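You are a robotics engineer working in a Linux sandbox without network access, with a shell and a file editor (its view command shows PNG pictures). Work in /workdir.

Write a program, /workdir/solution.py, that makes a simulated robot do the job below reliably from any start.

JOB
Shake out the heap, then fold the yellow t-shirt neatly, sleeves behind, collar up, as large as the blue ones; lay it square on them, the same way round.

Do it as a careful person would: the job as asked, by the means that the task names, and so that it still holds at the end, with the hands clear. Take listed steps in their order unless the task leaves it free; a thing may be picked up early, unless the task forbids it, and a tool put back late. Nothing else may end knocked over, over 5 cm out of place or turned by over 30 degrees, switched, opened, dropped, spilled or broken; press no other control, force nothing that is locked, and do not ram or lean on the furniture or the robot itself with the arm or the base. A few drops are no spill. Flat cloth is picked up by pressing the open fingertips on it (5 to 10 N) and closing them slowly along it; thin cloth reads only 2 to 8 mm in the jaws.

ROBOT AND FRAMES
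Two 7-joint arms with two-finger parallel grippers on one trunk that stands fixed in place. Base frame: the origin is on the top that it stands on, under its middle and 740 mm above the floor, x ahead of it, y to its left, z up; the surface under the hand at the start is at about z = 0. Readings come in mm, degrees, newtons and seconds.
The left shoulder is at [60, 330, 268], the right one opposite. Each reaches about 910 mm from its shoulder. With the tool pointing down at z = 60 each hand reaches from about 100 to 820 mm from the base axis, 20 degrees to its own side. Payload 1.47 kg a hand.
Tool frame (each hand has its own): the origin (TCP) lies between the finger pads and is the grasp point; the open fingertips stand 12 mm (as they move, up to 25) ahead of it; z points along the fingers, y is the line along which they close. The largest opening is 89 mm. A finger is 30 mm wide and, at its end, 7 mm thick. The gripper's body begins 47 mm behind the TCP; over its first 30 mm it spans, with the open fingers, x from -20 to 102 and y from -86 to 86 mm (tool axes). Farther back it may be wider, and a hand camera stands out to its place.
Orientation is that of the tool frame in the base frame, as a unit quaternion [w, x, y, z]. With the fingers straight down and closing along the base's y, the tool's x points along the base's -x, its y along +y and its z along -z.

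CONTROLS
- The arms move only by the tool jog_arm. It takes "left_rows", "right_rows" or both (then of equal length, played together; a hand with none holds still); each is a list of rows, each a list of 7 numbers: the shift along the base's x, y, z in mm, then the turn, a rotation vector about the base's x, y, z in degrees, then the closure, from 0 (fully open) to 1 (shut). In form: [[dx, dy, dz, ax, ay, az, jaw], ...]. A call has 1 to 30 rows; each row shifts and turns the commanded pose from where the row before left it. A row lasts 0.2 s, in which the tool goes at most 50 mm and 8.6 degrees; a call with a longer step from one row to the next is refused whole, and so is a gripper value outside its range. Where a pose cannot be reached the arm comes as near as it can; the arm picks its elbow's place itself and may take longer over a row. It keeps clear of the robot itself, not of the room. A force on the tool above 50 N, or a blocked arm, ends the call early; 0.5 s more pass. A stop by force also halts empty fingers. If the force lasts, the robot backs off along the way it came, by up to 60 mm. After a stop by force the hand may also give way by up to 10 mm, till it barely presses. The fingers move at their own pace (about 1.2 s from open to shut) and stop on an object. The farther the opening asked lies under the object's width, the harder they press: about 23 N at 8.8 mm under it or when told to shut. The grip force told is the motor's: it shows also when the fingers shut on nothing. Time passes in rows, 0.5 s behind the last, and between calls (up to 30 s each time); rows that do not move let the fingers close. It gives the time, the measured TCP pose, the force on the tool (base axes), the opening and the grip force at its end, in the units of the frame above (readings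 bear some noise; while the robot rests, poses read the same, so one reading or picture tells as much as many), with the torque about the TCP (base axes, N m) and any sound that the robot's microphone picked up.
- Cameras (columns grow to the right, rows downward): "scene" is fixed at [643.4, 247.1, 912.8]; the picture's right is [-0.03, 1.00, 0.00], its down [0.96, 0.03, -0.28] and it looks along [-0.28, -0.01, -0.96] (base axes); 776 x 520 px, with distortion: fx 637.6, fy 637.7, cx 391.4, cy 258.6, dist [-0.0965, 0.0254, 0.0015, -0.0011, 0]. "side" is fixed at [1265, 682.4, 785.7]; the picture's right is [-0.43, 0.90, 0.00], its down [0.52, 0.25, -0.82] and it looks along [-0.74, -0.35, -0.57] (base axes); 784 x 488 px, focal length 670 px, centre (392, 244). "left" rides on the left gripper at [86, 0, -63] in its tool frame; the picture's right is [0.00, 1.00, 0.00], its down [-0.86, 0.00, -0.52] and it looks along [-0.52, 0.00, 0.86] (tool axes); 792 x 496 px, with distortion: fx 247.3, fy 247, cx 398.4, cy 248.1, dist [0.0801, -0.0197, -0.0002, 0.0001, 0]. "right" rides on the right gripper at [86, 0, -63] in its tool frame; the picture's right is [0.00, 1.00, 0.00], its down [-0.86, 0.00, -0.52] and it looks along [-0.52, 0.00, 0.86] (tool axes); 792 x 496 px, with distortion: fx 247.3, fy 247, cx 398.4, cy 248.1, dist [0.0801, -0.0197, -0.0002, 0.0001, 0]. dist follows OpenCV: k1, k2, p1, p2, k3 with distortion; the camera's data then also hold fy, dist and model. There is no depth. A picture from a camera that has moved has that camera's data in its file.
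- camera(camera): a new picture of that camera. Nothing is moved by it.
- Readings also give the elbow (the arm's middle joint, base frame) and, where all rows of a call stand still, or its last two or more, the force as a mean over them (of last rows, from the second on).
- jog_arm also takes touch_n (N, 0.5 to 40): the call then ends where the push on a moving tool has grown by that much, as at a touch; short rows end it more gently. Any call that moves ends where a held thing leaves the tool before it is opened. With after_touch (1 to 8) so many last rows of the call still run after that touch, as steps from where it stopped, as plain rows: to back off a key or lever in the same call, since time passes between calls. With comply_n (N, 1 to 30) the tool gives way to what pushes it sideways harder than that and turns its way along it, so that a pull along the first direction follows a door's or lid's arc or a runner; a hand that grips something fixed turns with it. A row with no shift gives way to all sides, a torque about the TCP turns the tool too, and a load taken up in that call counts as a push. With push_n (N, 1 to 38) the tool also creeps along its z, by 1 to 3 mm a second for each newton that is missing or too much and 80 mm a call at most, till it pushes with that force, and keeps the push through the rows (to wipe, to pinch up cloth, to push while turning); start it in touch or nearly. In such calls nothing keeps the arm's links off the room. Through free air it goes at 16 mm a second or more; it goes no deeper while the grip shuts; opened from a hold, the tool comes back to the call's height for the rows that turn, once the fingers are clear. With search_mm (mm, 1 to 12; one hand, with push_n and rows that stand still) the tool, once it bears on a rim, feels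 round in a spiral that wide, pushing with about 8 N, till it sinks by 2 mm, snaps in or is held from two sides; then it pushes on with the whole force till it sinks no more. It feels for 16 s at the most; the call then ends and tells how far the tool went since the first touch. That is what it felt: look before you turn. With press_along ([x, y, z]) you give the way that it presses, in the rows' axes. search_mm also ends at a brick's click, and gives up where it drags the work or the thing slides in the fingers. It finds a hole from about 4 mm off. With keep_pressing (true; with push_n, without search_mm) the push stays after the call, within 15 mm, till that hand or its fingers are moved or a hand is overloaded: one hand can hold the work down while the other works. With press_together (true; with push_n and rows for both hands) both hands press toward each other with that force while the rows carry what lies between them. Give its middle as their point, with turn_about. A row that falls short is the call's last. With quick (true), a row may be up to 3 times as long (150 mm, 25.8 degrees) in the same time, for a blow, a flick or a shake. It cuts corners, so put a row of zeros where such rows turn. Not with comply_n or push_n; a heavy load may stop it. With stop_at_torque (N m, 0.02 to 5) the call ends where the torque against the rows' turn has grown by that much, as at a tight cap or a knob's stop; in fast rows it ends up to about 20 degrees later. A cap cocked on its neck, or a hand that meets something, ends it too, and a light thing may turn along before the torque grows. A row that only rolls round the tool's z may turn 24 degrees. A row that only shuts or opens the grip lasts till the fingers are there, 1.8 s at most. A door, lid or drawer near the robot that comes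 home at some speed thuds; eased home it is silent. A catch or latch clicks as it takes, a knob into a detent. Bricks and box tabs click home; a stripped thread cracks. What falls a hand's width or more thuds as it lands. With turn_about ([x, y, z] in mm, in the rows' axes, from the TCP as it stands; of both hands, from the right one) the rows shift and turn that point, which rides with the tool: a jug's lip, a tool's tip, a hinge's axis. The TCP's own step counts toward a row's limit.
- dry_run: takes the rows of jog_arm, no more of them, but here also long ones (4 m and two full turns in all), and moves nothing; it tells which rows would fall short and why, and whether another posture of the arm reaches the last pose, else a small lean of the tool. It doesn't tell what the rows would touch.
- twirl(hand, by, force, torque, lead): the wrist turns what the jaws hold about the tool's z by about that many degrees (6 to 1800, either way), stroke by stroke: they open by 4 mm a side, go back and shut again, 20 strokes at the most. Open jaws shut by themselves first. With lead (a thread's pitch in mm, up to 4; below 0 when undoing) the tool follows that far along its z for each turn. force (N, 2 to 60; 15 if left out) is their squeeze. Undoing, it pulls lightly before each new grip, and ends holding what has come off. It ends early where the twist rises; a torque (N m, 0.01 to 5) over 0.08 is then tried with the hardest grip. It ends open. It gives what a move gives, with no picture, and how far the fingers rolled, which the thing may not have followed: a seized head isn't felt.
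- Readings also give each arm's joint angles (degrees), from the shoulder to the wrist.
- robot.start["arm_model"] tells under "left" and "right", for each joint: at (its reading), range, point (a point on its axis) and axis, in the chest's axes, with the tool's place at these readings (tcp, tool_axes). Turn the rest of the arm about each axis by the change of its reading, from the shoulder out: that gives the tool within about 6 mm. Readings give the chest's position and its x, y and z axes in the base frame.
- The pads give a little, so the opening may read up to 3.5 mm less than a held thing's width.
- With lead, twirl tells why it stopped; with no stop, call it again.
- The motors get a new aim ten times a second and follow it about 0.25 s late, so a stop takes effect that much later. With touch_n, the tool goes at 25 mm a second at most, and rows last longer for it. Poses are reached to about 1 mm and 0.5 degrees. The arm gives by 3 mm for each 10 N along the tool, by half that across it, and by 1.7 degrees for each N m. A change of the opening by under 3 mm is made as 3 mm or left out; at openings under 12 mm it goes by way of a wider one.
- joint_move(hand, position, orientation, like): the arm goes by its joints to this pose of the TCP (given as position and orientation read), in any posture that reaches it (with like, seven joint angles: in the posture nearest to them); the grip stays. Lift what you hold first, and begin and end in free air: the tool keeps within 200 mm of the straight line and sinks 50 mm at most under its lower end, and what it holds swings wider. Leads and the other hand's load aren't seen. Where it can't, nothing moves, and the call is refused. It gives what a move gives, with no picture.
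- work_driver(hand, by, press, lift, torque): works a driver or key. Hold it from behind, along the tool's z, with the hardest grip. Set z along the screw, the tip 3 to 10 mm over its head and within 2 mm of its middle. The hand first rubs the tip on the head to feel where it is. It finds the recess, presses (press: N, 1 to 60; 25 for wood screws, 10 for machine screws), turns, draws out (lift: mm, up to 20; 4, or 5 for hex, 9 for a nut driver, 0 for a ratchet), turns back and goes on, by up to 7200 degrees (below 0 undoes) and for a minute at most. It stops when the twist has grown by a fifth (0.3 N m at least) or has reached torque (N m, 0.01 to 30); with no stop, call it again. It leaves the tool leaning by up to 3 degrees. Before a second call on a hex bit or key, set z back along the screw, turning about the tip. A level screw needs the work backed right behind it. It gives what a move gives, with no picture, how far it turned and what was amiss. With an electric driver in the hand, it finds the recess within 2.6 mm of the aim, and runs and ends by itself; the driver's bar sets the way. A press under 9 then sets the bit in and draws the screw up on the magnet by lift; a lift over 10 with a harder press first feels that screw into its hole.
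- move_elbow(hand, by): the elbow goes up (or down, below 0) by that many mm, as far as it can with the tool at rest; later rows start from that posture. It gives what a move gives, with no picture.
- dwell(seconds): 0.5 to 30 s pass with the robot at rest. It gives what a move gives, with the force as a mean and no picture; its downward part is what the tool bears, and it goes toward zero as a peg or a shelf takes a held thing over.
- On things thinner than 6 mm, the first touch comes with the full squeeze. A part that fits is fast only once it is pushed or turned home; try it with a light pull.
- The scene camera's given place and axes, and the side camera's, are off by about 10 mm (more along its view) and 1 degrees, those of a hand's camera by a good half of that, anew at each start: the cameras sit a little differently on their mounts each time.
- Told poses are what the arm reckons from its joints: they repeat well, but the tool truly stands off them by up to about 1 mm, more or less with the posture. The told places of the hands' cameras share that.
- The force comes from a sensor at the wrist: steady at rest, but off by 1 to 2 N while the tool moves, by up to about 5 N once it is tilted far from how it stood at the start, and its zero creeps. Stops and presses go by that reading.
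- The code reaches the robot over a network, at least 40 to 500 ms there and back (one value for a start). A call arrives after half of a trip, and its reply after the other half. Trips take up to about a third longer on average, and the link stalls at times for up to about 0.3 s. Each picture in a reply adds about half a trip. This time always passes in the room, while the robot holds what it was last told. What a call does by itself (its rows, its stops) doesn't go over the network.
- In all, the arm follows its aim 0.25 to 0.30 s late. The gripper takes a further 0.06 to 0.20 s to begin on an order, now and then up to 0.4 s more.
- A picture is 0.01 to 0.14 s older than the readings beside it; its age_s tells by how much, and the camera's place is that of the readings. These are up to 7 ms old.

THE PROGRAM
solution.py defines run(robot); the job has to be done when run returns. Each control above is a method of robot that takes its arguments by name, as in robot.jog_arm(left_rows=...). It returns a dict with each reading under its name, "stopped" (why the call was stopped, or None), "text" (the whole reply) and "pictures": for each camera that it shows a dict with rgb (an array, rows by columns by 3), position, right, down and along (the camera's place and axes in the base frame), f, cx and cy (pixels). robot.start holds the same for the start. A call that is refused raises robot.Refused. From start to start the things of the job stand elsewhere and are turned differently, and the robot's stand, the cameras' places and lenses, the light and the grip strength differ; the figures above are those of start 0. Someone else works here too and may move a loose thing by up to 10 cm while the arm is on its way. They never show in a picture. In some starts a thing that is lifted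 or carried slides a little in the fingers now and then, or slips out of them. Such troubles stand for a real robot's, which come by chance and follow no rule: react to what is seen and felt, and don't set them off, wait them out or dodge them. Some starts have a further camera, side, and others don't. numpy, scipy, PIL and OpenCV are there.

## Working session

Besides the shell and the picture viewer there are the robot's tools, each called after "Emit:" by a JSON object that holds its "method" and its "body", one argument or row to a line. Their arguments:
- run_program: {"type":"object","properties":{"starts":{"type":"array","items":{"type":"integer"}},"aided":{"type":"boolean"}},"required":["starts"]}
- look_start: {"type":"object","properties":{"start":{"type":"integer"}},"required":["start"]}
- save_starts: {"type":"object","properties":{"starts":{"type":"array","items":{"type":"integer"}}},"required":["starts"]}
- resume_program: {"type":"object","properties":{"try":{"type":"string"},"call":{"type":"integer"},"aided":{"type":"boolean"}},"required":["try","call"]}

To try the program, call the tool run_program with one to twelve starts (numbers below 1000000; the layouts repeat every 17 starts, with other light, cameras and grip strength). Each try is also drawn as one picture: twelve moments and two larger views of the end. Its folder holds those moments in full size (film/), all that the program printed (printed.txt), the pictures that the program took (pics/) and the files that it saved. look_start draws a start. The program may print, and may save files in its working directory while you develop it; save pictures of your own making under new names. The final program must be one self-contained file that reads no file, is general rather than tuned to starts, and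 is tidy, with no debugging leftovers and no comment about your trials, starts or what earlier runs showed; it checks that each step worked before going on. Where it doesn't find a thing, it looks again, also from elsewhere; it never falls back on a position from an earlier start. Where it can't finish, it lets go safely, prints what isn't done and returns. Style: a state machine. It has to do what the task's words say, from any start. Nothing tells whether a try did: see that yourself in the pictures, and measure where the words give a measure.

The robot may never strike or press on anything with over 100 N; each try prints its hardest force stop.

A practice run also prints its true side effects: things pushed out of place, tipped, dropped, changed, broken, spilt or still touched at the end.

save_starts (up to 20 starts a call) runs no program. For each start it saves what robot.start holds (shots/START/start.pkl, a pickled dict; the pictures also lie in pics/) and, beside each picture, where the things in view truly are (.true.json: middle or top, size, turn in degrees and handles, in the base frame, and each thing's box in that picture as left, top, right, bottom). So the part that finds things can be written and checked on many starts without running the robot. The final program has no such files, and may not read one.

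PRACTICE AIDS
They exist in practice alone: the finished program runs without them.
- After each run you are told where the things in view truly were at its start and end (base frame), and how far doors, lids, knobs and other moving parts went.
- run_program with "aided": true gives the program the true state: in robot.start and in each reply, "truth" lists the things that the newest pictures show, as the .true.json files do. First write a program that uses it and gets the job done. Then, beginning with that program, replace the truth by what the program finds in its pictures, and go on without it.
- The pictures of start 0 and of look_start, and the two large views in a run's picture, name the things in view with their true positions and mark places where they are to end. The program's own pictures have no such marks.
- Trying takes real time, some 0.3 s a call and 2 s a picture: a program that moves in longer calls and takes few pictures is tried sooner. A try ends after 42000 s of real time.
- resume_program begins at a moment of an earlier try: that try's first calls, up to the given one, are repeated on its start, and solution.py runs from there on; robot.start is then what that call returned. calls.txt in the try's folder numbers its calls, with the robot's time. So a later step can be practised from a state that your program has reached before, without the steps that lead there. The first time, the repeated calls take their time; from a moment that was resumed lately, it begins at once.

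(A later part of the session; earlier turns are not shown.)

View /workdir/runs/006_start6/film.png

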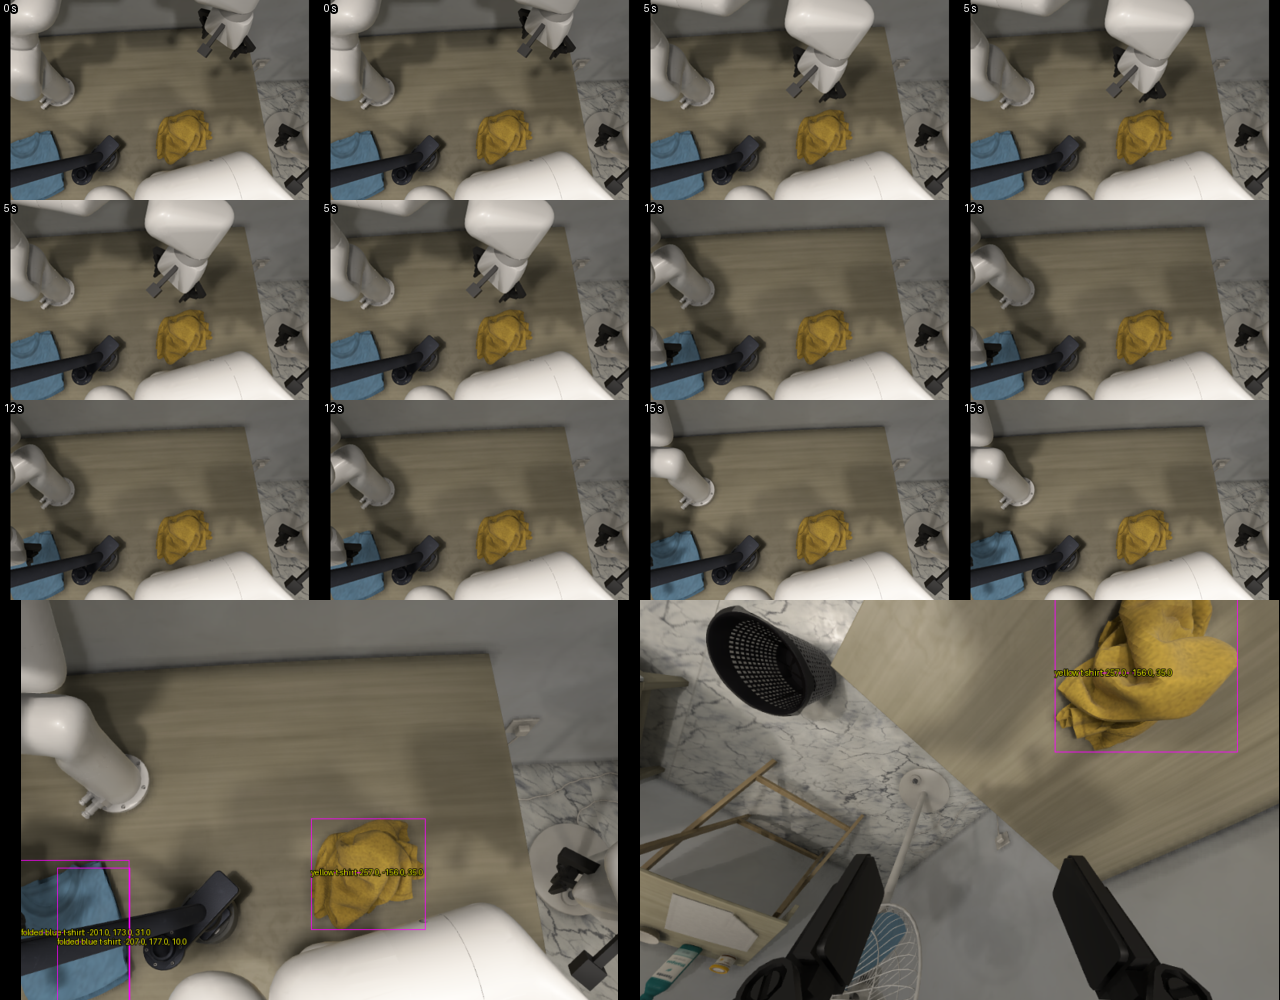

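```bash
cd /workdir; cat > /tmp/a.py <<'E'
import sys; sys.path.insert(0,'/workdir/dev')
from lib import *
s=start(6); arms=arms_of(s); room=Room(*ROOMS[6]); pl=Planner(arms,room)
print(s['left_joint angles'],s['left_position'])
R=list(recs('runs/006_start6/log.pkl')); n,k,r=R[0]; print(k,r['left_joint angles'],r['text'][-400:])
a,b=np.radians(s['left_joint angles']),np.radians(k['like']); q=a+np.linspace(0,1,21)[:,None]*(b-a); oth=arms['right'].spheres(np.radians(s['right_joint angles'])[None])[0]
print(pl.clearance('left',q,oth)); print(arms['left'].pose(q)[0].round())
q=np.radians(r['left_joint angles'])[None]; print(pl.clearance('left',q,oth),room.gaps(arms['left'].spheres(q)),(q-a)/(b-a))
print(np.degrees(arms['left'].limits),np.degrees(arms['right'].limits))
E
python /tmp/a.py; grep -h "^[0-9]* jog" runs/006_start0/printed.txt | cut -c1-330; grep -h "^left_force\|^left_position" runs/006_start0/printed.txt; grep -h REFUSED runs/005*/printed.txt | cut -c1-300
```

```text
[42.5, 21.3, 5.7, 69.8, -2.0, 88.9, -132.4] [454.8, -88.5, 346.9]
{'hand': 'left', 'position': [-36.943952186345086, 145.88183890042373, 290.1762854346322], 'orientation': [-0.3939511129269312, 0.07725488359007367, 0.8958315711594483, 0.1905780672037335], 'like': [74.68548596307001, -32.90375463629596, -0.9065068268717881, 144.76985800540163, 33.994349842388004, 107.52530963481749, -117.1640993226805]} [44.7, 5.1, 12.0, 93.6, 7.8, 94.0, -127.1] les: [-50.8, -40.6, 22.7, 129.3, 14.6, 89.2, 146.6]
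right_elbow: [-21.9, -197.9, 521.9]
the left forearm leant on something, up to 106 N
chest position: [-0.0, 0.1, 267.9]
chest axes: [[1.0, 0.0, -0.0001], [0.0, 1.0, -0.0003], [0.0001, 0.0003, 1.0]]
hardest press of base, trunk or arm so far: 105 N
stops so far: 1
stopped (left hand): the arm was blocked; the commanded pose is now the measured one
[ 9.7 21.  23.9 19.5 15.9 12.9 10.6  9.   8.   7.8  8.3  9.5 11.5 14.1 17.4 21.5 26.3 31.7 23.5 22.  29.9]
[[455. -88. 347.]
 [425. -88. 345.]
 [396. -87. 343.]
 [367. -84. 341.]
 [339. -79. 339.]
 [310. -73. 337.]
 [282. -65. 335.]
 [254. -56. 332.]
 [227. -46. 330.]
 [201. -35. 327.]
 [175. -22. 324.]
 [150.  -9. 321.]
 [125.   5. 318.]
 [102.  21. 315.]
 [ 79.  37. 312.]
 [ 57.  54. 308.]
 [ 36.  71. 305.]
 [ 17.  89. 301.]
 [ -2. 108. 298.]
 [-20. 127. 294.]
 [-37. 146. 290.]]
[13.7] [[215.2 223.2 223.2 234.2 204.4 201.9 214.2 207.7 138.9  74.5  75.3  75.7  46.9  13.7  15.1  30.4  52.9  63.6  63.9  74.2 144.4 187.5 234.2 274.9 304.4 236.3
  256.4 286.2]] [[ 0.1  0.3 -1.   0.3  0.3  0.3  0.3]]
[[-175.  175.]
 [-116.  118.]
 [-175.  175.]
 [  -3.  181.]
 [-175.  175.]
 [ -95.  178.]
 [-175.  175.]] [[-175.  175.]
 [-116.  118.]
 [-175.  175.]
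 [  -3.  181.]
 [-175.  175.]
 [ -95.  178.]
 [-175.  175.]]
10 jog_arm 4  | think 0.0 real 6/85 t 20.9(+1.8)  l[411, 17, 82] w41.9 f0 r[499, -192, 233] w88.8 f0
11 jog_arm 9  | think 0.0 real 9/95 t 22.9(+2.0) stopped in row 5 (left hand): the force on the tool changed by as much as was asked; the commanded pose now lies on the row's line, as far along as the tool got l[411, 18, 65] w41.9 f1 r[499, -192, 233] w88.8 f0
12 jog_arm 7  | think 0.0 real 13/107 t 24.5(+1.6) stopped in row 3 (left hand): the force on the tool changed by as much as was asked; the commanded pose now lies on the row's line, as far along as the tool got l[411, 17, 65] w41.9 f1 r[499, -192, 233] w88.8 f0
14 jog_arm 2 push | think 0.0 real 24/136 t 27.8(+3.3)  l[412, 18, 61] w0.0 f6 r[499, -192, 233] w88.8 f0
15 jog_arm 2  | think 0.0 real 11/147 t 29.2(+1.4) stopped in row 2 (left hand): the held thing left the tool; the commanded pose is now the measured one l[411, 18, 92] w0.0 f0 r[499, -192, 233] w88.8 f0
left_position: [410.6, 17.9, 64.8]
left_force: [0.4, -0.5, 0.1]
left_position: [411.3, 17.4, 64.6]
left_force: [0.4, -0.1, 0.5]
left_position: [411.5, 18.1, 61.4]
left_force: [-1.3, 1.4, 5.7]
REFUSED joint_move it found no way there; nothing moved
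REFUSED joint_move it found no way there; nothing moved
REFUSED joint_move it found no way there; nothing moved
REFUSED joint_move it found no way there; nothing moved
REFUSED joint_move it found no way there; nothing moved
REFUSED joint_move it found no way there; nothing moved
REFUSED joint_move it found no way there; nothing moved
REFUSED joint_move it found no way there; nothing moved
```

```bash
cd /workdir; cat > /tmp/a.py <<'E'
import sys; sys.path.insert(0,'/workdir/dev')
from lib import *
J=[];G=[]
for run in sorted(glob.glob('runs/00[56]_*')):
    i=int(run.split('start')[1]); s=start(i); arms=arms_of(s); room=Room(*ROOMS[i%17]); pl=Planner(arms,room); now=s
    for n,k,r in recs(run+'/log.pkl'):
        if n=='camera': continue
        if 'leant' in r['text']: print(run,n,[l for l in r['text'].split('\n') if 'leant' in l])
        if n=='joint_move':
            h=k['hand']; a=np.array(now[h+'_joint angles']); b=np.array(k['like']); c=np.array(r[h+'_joint angles']); d=np.abs(b-c).max()
            sp=arms[h].spheres(np.radians(b)[None]); oth=arms[other(h)].spheres(np.radians(now[other(h)+'_joint angles'])[None])[0]
            pole=min((segment_distance(sp[0],p,q)-rad-RADII)[4:].min() for p,q,rad in POLE); own=sphere_gaps(sp[:,WRIST:],RADII[WRIST:],sp[:,:SHOULDER+1],RADII[:SHOULDER+1]).min()
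            J.append(d)
            if d>9: print(run[5:],h,'dq %.0f'%d,'from',a.round(),'like',b.round(),'got-like',(c-b).round(),'pole %.0f own %.0f other %.0f'%(pole,own,sphere_gaps(sp,RADII,oth,RADII).min()))
        if n=='jog_arm' and not r['stopped']:
            for h in HANDS:
                if h+'_rows' not in k: continue
                q=np.radians(now[h+'_joint angles'])[None]; q0=q.copy(); p,R=[x[0] for x in arms[h].pose(q)]
                for row in k[h+'_rows']: p=p+row[:3]; R=spin(np.radians(row[3:6]))@R; q,_=arms[h].follow(q,p,R,3)
                c=np.radians(r[h+'_joint angles'])[None]; e=norm(arms[h].spheres(q)-arms[h].spheres(c)).max(); mv=np.degrees(np.abs(c-q0).max())
                if mv>25: G.append((e,mv))
                if e>30: print('   JOG',run[5:],h,'err %.0f moved %.0f'%(e,mv),np.degrees(q0[0]).round(),np.degrees(c[0]).round(),np.degrees(c-q)[0].round())
        now=r
print(len(J),np.percentile(J,[50,75,90,95])); print(len(G),np.percentile(np.array(G)[:,0],[50,75,90,95,100]))
E
python /tmp/a.py
```

```text
005_start2 right dq 31 from [ 148.  -82.  -85.   94. -105.   82.  -93.] like [125. -73. -41. 120. -62.  72.  -4.] got-like [-28.  22.   1.   4.  31. -23. -19.] pole 299 own 287 other 72
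   JOG 005_start3 left err 39 moved 48 [-44. -25. 108.  93.  63.  15.  25.] [-80. -24. 110. 141.  49.  44.  18.] [ 10.  -7. -10.  -1.   8.   6.  -6.]
005_start3 right dq 36 from [157. -70. -94.  80. -69.  89. -79.] like [121. -67. -40.  82. -60. 104.  36.] got-like [-27.  25. -18.   4.  36. -21. -19.] pole 294 own 326 other 414
runs/006_start6 joint_move ['the left forearm leant on something, up to 106 N']
006_start6 left dq 51 from [  42.   21.    6.   70.   -2.   89. -132.] like [  75.  -33.   -1.  145.   34.  108. -117.] got-like [-30.  38.  13. -51. -26. -14. -10.] pole 30 own 71 other 186
runs/006_start6 joint_move ['the left forearm leant on something, up to 29 N']
205 [1.5 2.7 4.4 6.1]
75 [ 6.2  9.1 18.5 24.6 39.2]
```

```bash
cd /workdir; ls -la . src dev data runs; wc -l src/*.py dev/*.py; ps aux | grep python | head
```

```text
.:
total 40
drwxr-xr-x  9 agent agent 4096 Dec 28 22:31 .
drwxr-xr-x 22 root  root  4096 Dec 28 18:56 ..
drwxr-xr-x  2 agent agent 4096 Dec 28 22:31 data
drwxr-xr-x  3 agent agent 4096 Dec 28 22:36 dev
drwxr-xr-x  2 agent agent 4096 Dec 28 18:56 pics
drwxr-xr-x 29 agent agent 4096 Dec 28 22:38 runs
drwxr-xr-x 36 agent agent 4096 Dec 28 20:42 shots
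-rw-r--r--  1 agent agent 2176 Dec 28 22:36 solution.py
drwxr-xr-x  2 agent agent 4096 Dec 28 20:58 src
drwxr-xr-x  3 agent agent 4096 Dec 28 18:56 start0

data:
total 3368
drwxr-xr-x 2 agent agent    4096 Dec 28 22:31 .
drwxr-xr-x 9 agent agent    4096 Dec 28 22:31 ..
-rw-r--r-- 1 agent agent 3437163 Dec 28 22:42 g1.pkl

dev:
total 116
drwxr-xr-x 3 agent agent  4096 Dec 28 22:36 .
drwxr-xr-x 9 agent agent  4096 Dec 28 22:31 ..
drwxr-xr-x 2 agent agent  4096 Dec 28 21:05 __pycache__
-rw-r--r-- 1 agent agent  4150 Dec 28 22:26 acts.py
-rw-r--r-- 1 agent agent  2317 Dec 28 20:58 aid.py
-rw-r--r-- 1 agent agent  1165 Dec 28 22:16 charts.py
-rw-r--r-- 1 agent agent 17977 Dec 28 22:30 cloth.py
-rw-r--r-- 1 agent agent  6942 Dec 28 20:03 core.py
-rw-r--r-- 1 agent agent  7842 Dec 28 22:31 draw.py
-rw-r--r-- 1 agent agent  5632 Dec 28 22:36 exp005.py
-rw-r--r-- 1 agent agent  3626 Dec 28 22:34 foldtest.py
-rw-r--r-- 1 agent agent  3979 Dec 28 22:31 gen.py
-rw-r--r-- 1 agent agent 10941 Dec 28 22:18 jit.py
-rw-r--r-- 1 agent agent   942 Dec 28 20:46 lib.py
-rw-r--r-- 1 agent agent  3005 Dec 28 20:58 mock0.py
-rw-r--r-- 1 agent agent   772 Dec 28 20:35 mont.py
-rw-r--r-- 1 agent agent  1414 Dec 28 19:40 ov.py
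-rw-r--r-- 1 agent agent  3503 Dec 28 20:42 table.py
-rw-r--r-- 1 agent agent  1192 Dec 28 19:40 top.py

runs:
total 116
drwxr-xr-x 29 agent agent 4096 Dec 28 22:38 .
drwxr-xr-x  9 agent agent 4096 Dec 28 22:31 ..
drwxr-xr-x  4 agent agent 4096 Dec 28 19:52 002_start1
drwxr-xr-x  4 agent agent 4096 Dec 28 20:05 003_start0
drwxr-xr-x  4 agent agent 4096 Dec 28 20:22 003_start10
drwxr-xr-x  4 agent agent 4096 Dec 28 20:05 003_start14
drwxr-xr-x  4 agent agent 4096 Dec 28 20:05 003_start15
drwxr-xr-x  4 agent agent 4096 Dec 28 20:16 003_start2
drwxr-xr-x  4 agent agent 4096 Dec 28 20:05 003_start5
drwxr-xr-x  4 agent agent 4096 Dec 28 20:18 003_start6
drwxr-xr-x  4 agent agent 4096 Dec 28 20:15 003_start9
drwxr-xr-x  4 agent agent 4096 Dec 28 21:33 005_start1
drwxr-xr-x  4 agent agent 4096 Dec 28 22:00 005_start2
drwxr-xr-x  4 agent agent 4096 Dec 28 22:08 005_start3
drwxr-xr-x  4 agent agent 4096 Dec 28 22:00 005_start5
drwxr-xr-x  4 agent agent 4096 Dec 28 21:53 005_start6
drwxr-xr-x  4 agent agent 4096 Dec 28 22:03 005_start9
drwxr-xr-x  4 agent agent 4096 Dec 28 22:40 006_start0
drwxr-xr-x  4 agent agent 4096 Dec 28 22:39 006_start10
drwxr-xr-x  4 agent agent 4096 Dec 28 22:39 006_start12
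drwxr-xr-x  4 agent agent 4096 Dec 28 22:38 006_start13
drwxr-xr-x  4 agent agent 4096 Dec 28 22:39 006_start16
drwxr-xr-x  4 agent agent 4096 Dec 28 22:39 006_start2
drwxr-xr-x  4 agent agent 4096 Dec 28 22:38 006_start3
drwxr-xr-x  4 agent agent 4096 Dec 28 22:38 006_start4
drwxr-xr-x  4 agent agent 4096 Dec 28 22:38 006_start5
drwxr-xr-x  4 agent agent 4096 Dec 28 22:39 006_start6
drwxr-xr-x  4 agent agent 4096 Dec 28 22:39 006_start7
drwxr-xr-x  4 agent agent 4096 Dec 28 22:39 006_start9

src:
total 68
drwxr-xr-x 2 agent agent  4096 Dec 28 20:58 .
drwxr-xr-x 9 agent agent  4096 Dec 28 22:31 ..
-rw-r--r-- 1 agent agent  3671 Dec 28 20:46 a_geom.py
-rw-r--r-- 1 agent agent 17102 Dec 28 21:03 b_arm.py
-rw-r--r-- 1 agent agent  5001 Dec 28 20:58 c_body.py
-rw-r--r-- 1 agent agent  9808 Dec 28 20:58 d_sight.py
-rw-r--r-- 1 agent agent 16277 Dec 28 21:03 e_moves.py
   108 src/a_geom.py
   306 src/b_arm.py
   109 src/c_body.py
   194 src/d_sight.py
   292 src/e_moves.py
    70 dev/acts.py
    34 dev/aid.py
    21 dev/charts.py
   416 dev/cloth.py
   121 dev/core.py
   118 dev/draw.py
    87 dev/exp005.py
    52 dev/foldtest.py
    61 dev/gen.py
   189 dev/jit.py
    14 dev/lib.py
    48 dev/mock0.py
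    12 dev/mont.py
    25 dev/ov.py
    56 dev/table.py
    27 dev/top.py
  2360 total
agent     3548  0.0  0.0   4320  2648 ?        S    22:42   0:00 grep python
```

```bash
cd /workdir; cat src/a_geom.py src/b_arm.py
```

```text
import time

import cv2
import numpy as np
from scipy import ndimage as ndi
from scipy.optimize import least_squares
from scipy.spatial.transform import Rotation

HANDS = ("left", "right")
UP = np.array([0.0, 0.0, 1.0])


class Trouble(Exception):
    """A step did not work; the state machine looks again and goes on from what it sees."""


# ---------------------------------------------------------------- geometry

def other(hand):
    return "left" if hand == "right" else "right"


def norm(v):
    return np.linalg.norm(v, axis=-1)


def unit(v):
    v = np.asarray(v, float)
    return v / np.maximum(norm(v), 1e-9)[..., None]


def heading(degrees):
    """The level unit vector at this angle from the base's x."""
    a = np.radians(degrees)
    return np.stack([np.cos(a), np.sin(a), 0 * a], -1)


def bearing(v):
    return np.degrees(np.arctan2(v[..., 1], v[..., 0]))


def wrap(degrees):
    return (degrees + 180) % 360 - 180


def at_height(p, z):
    return np.array([p[0], p[1], z], float)


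def spin(rotvec):
    """Rotation matrices of rotation vectors (radians)."""
    rotvec = np.asarray(rotvec, float)
    return Rotation.from_rotvec(rotvec.reshape(-1, 3)).as_matrix().reshape(rotvec.shape + (3,))


def turn_between(a, b):
    """The rotation vectors that take frames a to frames b."""
    m = b @ np.swapaxes(a, -1, -2)
    return Rotation.from_matrix(m.reshape(-1, 3, 3)).as_rotvec().reshape(m.shape[:-1])


def tool_down(yaw, lean=0.0, toward=0.0):
    """Fingers down with the tool's x at this yaw, then leant so that they point toward a bearing."""
    x = heading(yaw)
    frame = np.stack([x, np.cross(-UP, x), 0 * x - UP], -1)
    return spin(np.radians(lean)[..., None] * np.cross(-UP, heading(toward))) @ frame


def segment_distance(p, a, b):
    a, b = np.asarray(a, float), np.asarray(b, float)
    t = np.clip((p - a) @ (b - a) / max((b - a) @ (b - a), 1e-9), 0, 1)
    return norm(p - a - t[..., None] * (b - a))


class View:
    """A picture with its camera's data."""

    def __init__(self, picture):
        self.rgb = picture["rgb"]
        self.position = np.array(picture["position"], float)
        self.axes = np.array([picture["right"], picture["down"], picture["along"]], float)
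        self.lens = np.array([[picture["f"], 0, picture["cx"]],
                              [0, picture.get("fy", picture["f"]), picture["cy"]], [0, 0, 1.0]])
        self.dist = np.array(picture.get("dist", np.zeros(5)), float)

    def pixels(self, local):
        """Pixels of points given in the camera's axes; far outside the picture where not in view."""
        z = np.maximum(local[..., 2], 1e-3)
        x, y = local[..., 0] / z, local[..., 1] / z
        r2 = np.minimum(x * x + y * y, 100)
        (fx, _, cx), (_, fy, cy) = self.lens[:2]
        k1, k2, p1, p2, k3 = self.dist
        gain = 1 + r2 * (k1 + r2 * (k2 + r2 * k3))
        u = fx * (x * gain + 2 * p1 * x * y + p2 * (r2 + 2 * x * x)) + cx
        v = fy * (y * gain + p1 * (r2 + 2 * y * y) + 2 * p2 * x * y) + cy
        ahead = (local[..., 2] > 1) & (r2 < 1.1 * (cx * cx + cy * cy) / fx ** 2 + 0.1)
        return np.where(ahead[..., None], np.stack([u, v], -1), -999).astype(np.float32)

    def project(self, points):
        return self.pixels((points - self.position) @ self.axes.T)

    def rays(self, pixels):
        flat = cv2.undistortPoints(np.asarray(pixels, float).reshape(-1, 1, 2), self.lens, self.dist)[:, 0]
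        return unit(np.c_[flat, np.ones(len(flat))] @ self.axes)

    def on_plane(self, pixels, z):
        rays = self.rays(pixels)
        return self.position + rays * ((z - self.position[2]) / np.minimum(rays[:, 2], -1e-3))[:, None]


# ---------------------------------------------------------------- the arms and the room

# Spheres round the right arm standing upright: link, place from the shoulder, radius. The left is its mirror image.
LINK_SPHERES = np.array([
    (0, 0, 0, -225, 54), (0, 0, 0, -150, 46), (0, 0, 0, -70, 46), (0, 0, 15, 0, 50),
    (1, 0, 75, 0, 52), (1, 0, 80, 65, 50), (1, 0, 65, 135, 52), (1, 0, 0, 155, 48),
    (2, 10, 0, 225, 48), (2, 52, 15, 293, 48), (2, 52, -30, 293, 48),
    (3, 52, -80, 293, 48), (3, 15, -80, 345, 48), (3, -25, -60, 390, 48), (3, -25, 0, 400, 47),
    (4, -25, 0, 470, 44), (4, -25, -50, 555, 40), (4, -25, -55, 635, 42),
    (5, -25, 0, 635, 45), (5, -101, 0, 625, 48), (5, -101, 0, 700, 46)], float)
# Spheres round the gripper and its camera, in tool axes.
TOOL_SPHERES = np.array([(0, 0, -130, 52), (0, 0, -85, 48), (0, 52, -48, 30), (0, -52, -48, 30),
                         (86, 0, -63, 24), (-45, 0, -90, 25), (0, 0, -10, 22)], float)
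RADII = np.r_[LINK_SPHERES[:, 4], TOOL_SPHERES[:, 3]]
SHOULDER, WRIST, GRIPPER = 8, 17, len(LINK_SPHERES)   # where these parts end or begin among the spheres
POLE = [((0, 0, 0), (0, 0, 60), 50), ((45, 0, 100), (-100, 0, 100), 32),
        ((-5, 0, 120), (-160, 0, 780), 24), ((-110, -25, 825), (-110, 25, 825), 75)]
TABLE_LENGTH, TABLE_DEPTH = 1430.0, 810.0
SHELF_DEPTH, SHELF_HEIGHT = 300.0, 678.0


class Arm:
    """Kinematics of one arm, for many postures at once (radians)."""

    def __init__(self, model, chest, mirrored):
        self.at = np.radians(model["at"])
        self.limits = np.radians(model["range"])
        self.points = np.array(model["point"]) + chest
        self.axes = unit(model["axis"])
        self.base = at_height(self.points[0], 0)
        self.tcp = np.array(model["tcp"]) + chest
        self.tool = Rotation.from_matrix(np.array(model["tool_axes"]).T).as_matrix()
        self.cross = np.array([np.cross(np.eye(3), a) for a in self.axes])
        self.cross2 = self.cross @ self.cross
        turns, shifts = self.chain(np.zeros((1, 7)))
        link = LINK_SPHERES[:, 0].astype(int)
        upright = self.points[0] + LINK_SPHERES[:, 1:4] * [1, -1 if mirrored else 1, 1]
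        self.link = np.r_[link, np.full(len(TOOL_SPHERES), 6)]
        self.centres = np.r_[np.einsum("sab,sa->sb", turns[0, link], upright - shifts[0, link]),
                             self.tcp + TOOL_SPHERES[:, :3] @ self.tool.T]

    def chain(self, q):
        d = (q - self.at)[..., None, None]
        turns = np.eye(3) + np.sin(d) * self.cross + (1 - np.cos(d)) * self.cross2
        shifts = self.points[..., None] - turns @ self.points[..., None]
        for j in range(1, 7):
            shifts[:, j] = shifts[:, j - 1] + turns[:, j - 1] @ shifts[:, j]
            turns[:, j] = turns[:, j - 1] @ turns[:, j]
        return turns, shifts[..., 0]

    def pose(self, q):
        turns, shifts = self.chain(q)
        return turns[:, 6] @ self.tcp + shifts[:, 6], turns[:, 6] @ self.tool

    def spheres(self, q):
        turns, shifts = self.chain(q)
        return np.einsum("nsab,sb->nsa", turns[:, self.link], self.centres) + shifts[:, self.link]

    def follow(self, q, position, frame, steps):
        """Go toward tool poses with the least joint motion, as the arm's controller does. Also gives the miss."""
        for _ in range(steps):
            turns, shifts = self.chain(q)
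            tcp = turns[:, 6] @ self.tcp + shifts[:, 6]
            axes = (turns @ self.axes[..., None])[..., 0]
            levers = tcp[:, None] - (turns @ self.points[..., None])[..., 0] - shifts
            jacobian = np.concatenate([np.cross(axes, levers), 200 * axes], 2)
            m = frame @ np.swapaxes(turns[:, 6] @ self.tool, 1, 2)
            twist = np.stack([m[:, 2, 1] - m[:, 1, 2], m[:, 0, 2] - m[:, 2, 0], m[:, 1, 0] - m[:, 0, 1]], 1) / 2
            angle = np.arctan2(norm(twist), (np.einsum("nii->n", m) - 1) / 2)
            error = np.c_[position - tcp, 200 * unit(twist) * angle[:, None]]
            gram = np.swapaxes(jacobian, 1, 2) @ jacobian + 30 * np.eye(6)
            dq = (jacobian @ np.linalg.solve(gram, error[..., None]))[..., 0]
            dq *= np.minimum(1, 0.5 / np.maximum(np.abs(dq).max(1), 1e-9))[:, None]
            q = np.clip(q + dq, self.limits[:, 0], self.limits[:, 1])
        return q, norm(error)

    def postures(self, position, frame, rng, swivel=0.35):
        """An elbow-up posture for each tool pose, with the elbow swung out at random. Also gives the miss."""
        wrist = position - 247 * frame[:, :, 2] - self.points[0]
        around = np.arctan2(wrist[:, 1], wrist[:, 0])
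        reach = np.clip(norm(wrist) - 50, 120, 620)
        hand = self.axes[0, 2]
        q = np.zeros((len(position), 7))
        q[:, 2] = swivel * rng.normal(size=len(q))
        q[:, 0] = hand * around - 0.7 * q[:, 2]
        q[:, 3] = 0.4 + np.arccos((reach ** 2 - 298 ** 2 - 351 ** 2) / (2 * 298 * 351))
        q[:, 1] = np.arctan2(norm(wrist[:, :2]), wrist[:, 2]) - 0.5 * q[:, 3]
        q[:, 5] = np.pi - q[:, 1] - q[:, 3]
        twist = turn_between(self.pose(q)[1], frame)
        q[:, 6] = -hand * twist[:, 2]
        return self.follow(np.clip(q, self.limits[:, 0], self.limits[:, 1]), position, frame, 14)


class Room:
    """The table, with a wall and shelves along one side, a wall at one end and a fan off the other."""

    def __init__(self, angle, end, wall):
        self.axes = np.array([heading(angle), heading(angle + 90), UP])   # to the free end, to the wall, up
        self.end, self.wall = end, wall
        self.pile = None

    def on_table(self, points):
        """How far inside the table's outline the points lie."""
        u, v = points @ self.axes[0] - self.end, points @ self.axes[1] - self.wall
        return np.minimum(np.minimum(-u, u + TABLE_LENGTH), np.minimum(-v, v + TABLE_DEPTH))

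    def from_walls(self, points):
        return np.minimum(self.wall - points @ self.axes[1], points @ self.axes[0] - self.end + TABLE_LENGTH)

    def gaps(self, centres):
        """The gap between each sphere of an arm and the nearest fixed thing."""
        u, v, z = np.moveaxis(centres @ self.axes.T - [self.end, self.wall, 0], -1, 0)
        beside, below = np.maximum(-SHELF_DEPTH - v, 0), np.maximum(SHELF_HEIGHT - z, 0)
        shelf = np.sqrt(beside ** 2 + below ** 2 + np.maximum(u - 10, 0) ** 2)
        along = np.maximum(np.minimum(np.abs(u + 215), np.abs(u + TABLE_LENGTH - 215)) - 25, 0)
        bracket = np.sqrt(along ** 2 + np.maximum(-255 - v, 0) ** 2 + np.maximum(SHELF_HEIGHT - 25 - z, 0) ** 2)
        fan = np.sqrt((u - 470) ** 2 + (v + 420) ** 2 + (z - 250) ** 2) - 260
        gap = np.minimum.reduce([shelf, bracket, fan, -v, u + TABLE_LENGTH])
        for a, b, radius in POLE:
            gap = np.minimum(gap, segment_distance(centres, a, b) - radius)
        floor = np.hypot(z, np.minimum(self.on_table(centres), 0))
        if self.pile is not None:
            floor = np.minimum(floor, np.hypot(z - self.pile.height, np.maximum(self.pile.outside(centres), 0)))
        gap[..., SHOULDER:-1] = np.minimum(gap, floor + 12)[..., SHOULDER:-1]
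        return gap - RADII


def sphere_gaps(a, a_radii, b, b_radii):
    """For each sphere of a, the gap to the nearest of b."""
    squares = (a * a).sum(-1)[..., None] + (b * b).sum(-1)[..., None, :] - 2 * a @ np.swapaxes(b, -1, -2)
    return (np.sqrt(np.maximum(squares, 0)) - b_radii).min(-1) - a_radii


class Planner:
    """Finds postures and paths that keep the arms off the room, the pole and each other."""

    def __init__(self, arms, room):
        self.arms, self.room = arms, room
        self.rng = np.random.default_rng(0)
        # What stays of an arm wherever it is moved aside: its column and the room round its shoulder.
        rank = np.arange(len(RADII))
        column = np.where(rank[:, None] < 4, UP * (45 + 70 * rank[:, None]),
                          55 * heading(60.0 * rank) + UP * (270 + 60 * ((rank[:, None] - 4) // 6)))
        self.columns = {hand: arm.base + column for hand, arm in arms.items()}

    def clearance(self, hand, q, others=None):
        """The least gap in each posture; others are the other arm's spheres."""
        centres = self.arms[hand].spheres(q)
        gap = self.room.gaps(centres)[:, 4:].min(1)
        own = sphere_gaps(centres[:, WRIST:], RADII[WRIST:], centres[:, :SHOULDER + 1], RADII[:SHOULDER + 1])
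        gap = np.minimum(gap, own.min(1) + 5)
        if others is not None:
            gap = np.minimum(gap, sphere_gaps(centres, RADII, others, RADII).min(1))
        return gap

    def strain(self, hand, q, miss, others=None):
        """Under 1 for a posture with room to spare, over 10 for one that will not do."""
        limits = self.arms[hand].limits
        spare = np.degrees(np.minimum(q - limits[:, 0], limits[:, 1] - q)).min(1)
        gap = self.clearance(hand, q, others)
        return (np.maximum(40 - gap, 0) / 9) ** 2 + (np.maximum(10 - spare, 0) / 2.5) ** 2 + np.maximum(miss - 3, 0)

    def roll(self, hand, q, positions, frames, others=None):
        """Follow key poses (paths, keys, ...) from postures q. Gives the worst strain and the postures at the keys."""
        arm = self.arms[hand]
        worst = np.zeros(len(q))
        visited = [q]
        for k in range(1, positions.shape[1]):
            shift, turn = positions[:, k] - positions[:, k - 1], turn_between(frames[:, k - 1], frames[:, k])
            parts = int(np.clip(max(np.median(norm(shift)) / 70, np.median(norm(turn)) / 0.3), 0, 7)) + 1
            for t in np.arange(1, parts + 1) / parts:
                q, miss = arm.follow(q, positions[:, k - 1] + t * shift, spin(t * turn) @ frames[:, k - 1], 3)
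                near = others if others is None or others.ndim == 2 else others[k - 1] + t * (others[k] - others[k - 1])
                worst = np.maximum(worst, self.strain(hand, q, miss, near))
            visited.append(q)
        return worst, np.stack(visited, 1)

    def easy_frames(self, hand, positions, yaws):
        """Tool frames for these points: down, but leant outward where the point is high or far."""
        away = positions - self.arms[hand].base
        radius, z = norm(away[..., :2]), positions[..., 2]
        lean = np.clip((z - 200) * 0.22, 0, 75) * np.clip((radius - 220) / 250, 0, 1)
        lean = np.maximum(lean, np.clip((np.hypot(radius, 0.5 * z) - 660) * 0.27, 0, 70))
        return tool_down(yaws, lean, bearing(away))

    def rough_cost(self, hand, positions, yaws):
        """The strain of many paths (paths, keys, 3), judged by their key points alone."""
        flat = positions.reshape(-1, 3)
        q, miss = self.arms[hand].postures(flat, self.easy_frames(hand, flat, yaws.ravel()), self.rng, 0)
        return self.strain(hand, q, miss).reshape(positions.shape[:2]).max(1)

    def shape(self, hand, keys, start=None, others=None, rounds=7, count=72):
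        """Choose the tool's frames along a path, within what each key allows, and the posture to begin in."""
        arm = self.arms[hand]
        positions = np.array([key.position for key in keys])
        yaws = np.array([key.yaw for key in keys])
        loose = np.array([[key.roll, key.pitch, key.swing] for key in keys])
        easy = self.easy_frames(hand, positions, yaws)
        wanted = np.array([key.frame() for key in keys])
        mean = np.einsum("kab,ka->kb", tool_down(yaws), np.degrees(turn_between(wanted, easy)))
        mean = np.clip(mean, -loose, loose)
        spread = np.minimum(loose, 50) * 0.5
        best = None
        for attempt in range(rounds):
            drift = self.rng.normal(size=(count, 1, 3)) * 0.7 + self.rng.normal(size=(count, len(keys), 3)) * 0.6
            drift[:8] = 0
            offsets = np.clip(mean + spread * drift, -loose, loose)
            if best is not None:
                offsets[0] = best[3]
            axes = np.radians(offsets[..., None, :]) * tool_down(yaws)
            frames = spin(axes[..., 2]) @ spin(axes[..., 0] + axes[..., 1]) @ wanted
            if start is not None:
                q, miss = np.tile(start, (count, 1)), np.zeros(count)
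                frames[:, 0] = arm.pose(start[None])[1]
            elif best is None:
                q, miss = arm.postures(np.tile(positions[0], (count, 1)), frames[:, 0], self.rng, 0.5)
            else:
                q = best[2][0] + 0.25 * self.rng.normal(size=(count, 7)) * (np.arange(count) > 0)[:, None]
                q, miss = arm.follow(q, positions[0], frames[:, 0], 7)
            worst, visited = self.roll(hand, q, np.tile(positions, (count, 1, 1)), frames, others)
            worst += np.maximum(miss - 3, 0)
            cost = (worst + 1.5 * ((offsets / np.maximum(loose, 1)) ** 2).mean(1).sum(1)
                    + 0.25 * np.abs(np.diff(visited, axis=1)).max(2).sum(1) + 0.3 * np.abs(visited[:, 0, 2]))
            order = np.argsort(cost)
            best = worst[order[0]], frames[order[0]], visited[order[0]], offsets[order[0]], cost[order[0]]
            mean = offsets[order[:8]].mean(0)
            spread = 0.5 * spread + 0.6 * offsets[order[:8]].std(0)
            if (attempt >= 2 and best[0] < 0.7) or (attempt >= 2 and best[0] > 400 / attempt):
                break
        return Course(hand, keys, best[1], best[2], best[0], best[4])

    def route(self, hand, start, goal, others, floor):
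        """Postures that lead from start to goal by straight joint moves, the TCP staying above floor.
        Among the postures tried on the way are some with the arm tucked in, to turn past the pole."""
        arm = self.arms[hand]
        ends = np.array([start, goal])
        least = min(self.clearance(hand, ends, others).min() - 3, 22)
        floor = min(floor, arm.pose(ends)[0][:, 2].min() - 15)

        def free(a, b):
            q = (a[:, None] + np.linspace(0, 1, 22)[:, None] * (b - a)[:, None]).reshape(-1, 7)
            ok = (self.clearance(hand, q, others) > least) & (arm.pose(q)[0][:, 2] > floor)
            return ok.reshape(len(a), -1).all(1)

        if free(ends[:1], ends[1:])[0]:
            return [goal]
        trees = [[[start]], [[goal]]]
        for attempt in range(14):
            mix = self.rng.uniform(-0.1, 1.1, size=(150, 7))
            via = start + mix * (goal - start) + self.rng.normal(size=(150, 7)) * (0.2 + 0.06 * attempt)
            if attempt:
                via[:60, 1:6] = np.radians([-42, 0, 156, 0, 66] + self.rng.normal(size=(60, 5)) * [12, 12, 9, 15, 20])
                via[:30, 0] = ends[np.arange(30) % 2, 0] + 0.15 * self.rng.normal(size=30)
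            via = np.clip(via, arm.limits[:, 0] + 0.1, arm.limits[:, 1] - 0.1)
            via = via[self.clearance(hand, via, others) > least]
            if not len(via):
                continue
            links = []
            for tree in trees:
                tips = np.array([branch[-1] for branch in tree])
                nearest = np.abs(via[:, None] - tips).max(2).argmin(1)
                links.append((nearest, free(tips[nearest], via)))
            both = np.flatnonzero(links[0][1] & links[1][1])
            if len(both):
                paths = [trees[0][links[0][0][i]] + [via[i]] + trees[1][links[1][0][i]][::-1] for i in both]
                path = min(paths, key=lambda path: np.abs(np.diff(path, axis=0)).max(1).sum())
                short = [start]
                while len(path) > 1:
                    reached = free(np.tile(path[0], (len(path) - 1, 1)), np.array(path[1:]))
                    path = path[1 + max(np.flatnonzero(reached), default=0):]
                    short.append(path[0])
                return short[1:]
            for tree, (nearest, ok) in zip(trees, links):
                tree += [tree[nearest[i]] + [via[i]] for i in np.flatnonzero(ok)[:25]]
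        return None


class Key:
    """A key point of a hand's path. The tool points down at a yaw, leant about its x (roll) and its y (pitch).
    The planner may add as much roll, pitch and yaw (swing) as given, in degrees."""

    def __init__(self, position, yaw, roll=0, pitch=0, swing=0, lean=(0, 0)):
        self.position, self.yaw = np.array(position, float), float(yaw)
        self.roll, self.pitch, self.swing, self.lean = roll, pitch, swing, lean

    def frame(self):
        return tool_down(self.yaw, *self.lean)


class Course:
    """A planned path: its keys with the tool's frame and the arm's posture at each."""

    def __init__(self, hand, keys, frames, postures, strain, cost):
        self.hand, self.frames, self.postures, self.strain, self.cost = hand, frames, postures, strain, cost
        self.positions = np.array([key.position for key in keys])
        self.ok = strain < 10

    def pose(self, index):
        """The tool's pose at a key, or part of the way on to the next."""
        key, share = int(index), index % 1
        if not share:
            return self.positions[key], self.frames[key]
        return (self.positions[key] + share * (self.positions[key + 1] - self.positions[key]),
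                spin(share * turn_between(self.frames[key], self.frames[key + 1])) @ self.frames[key])
```

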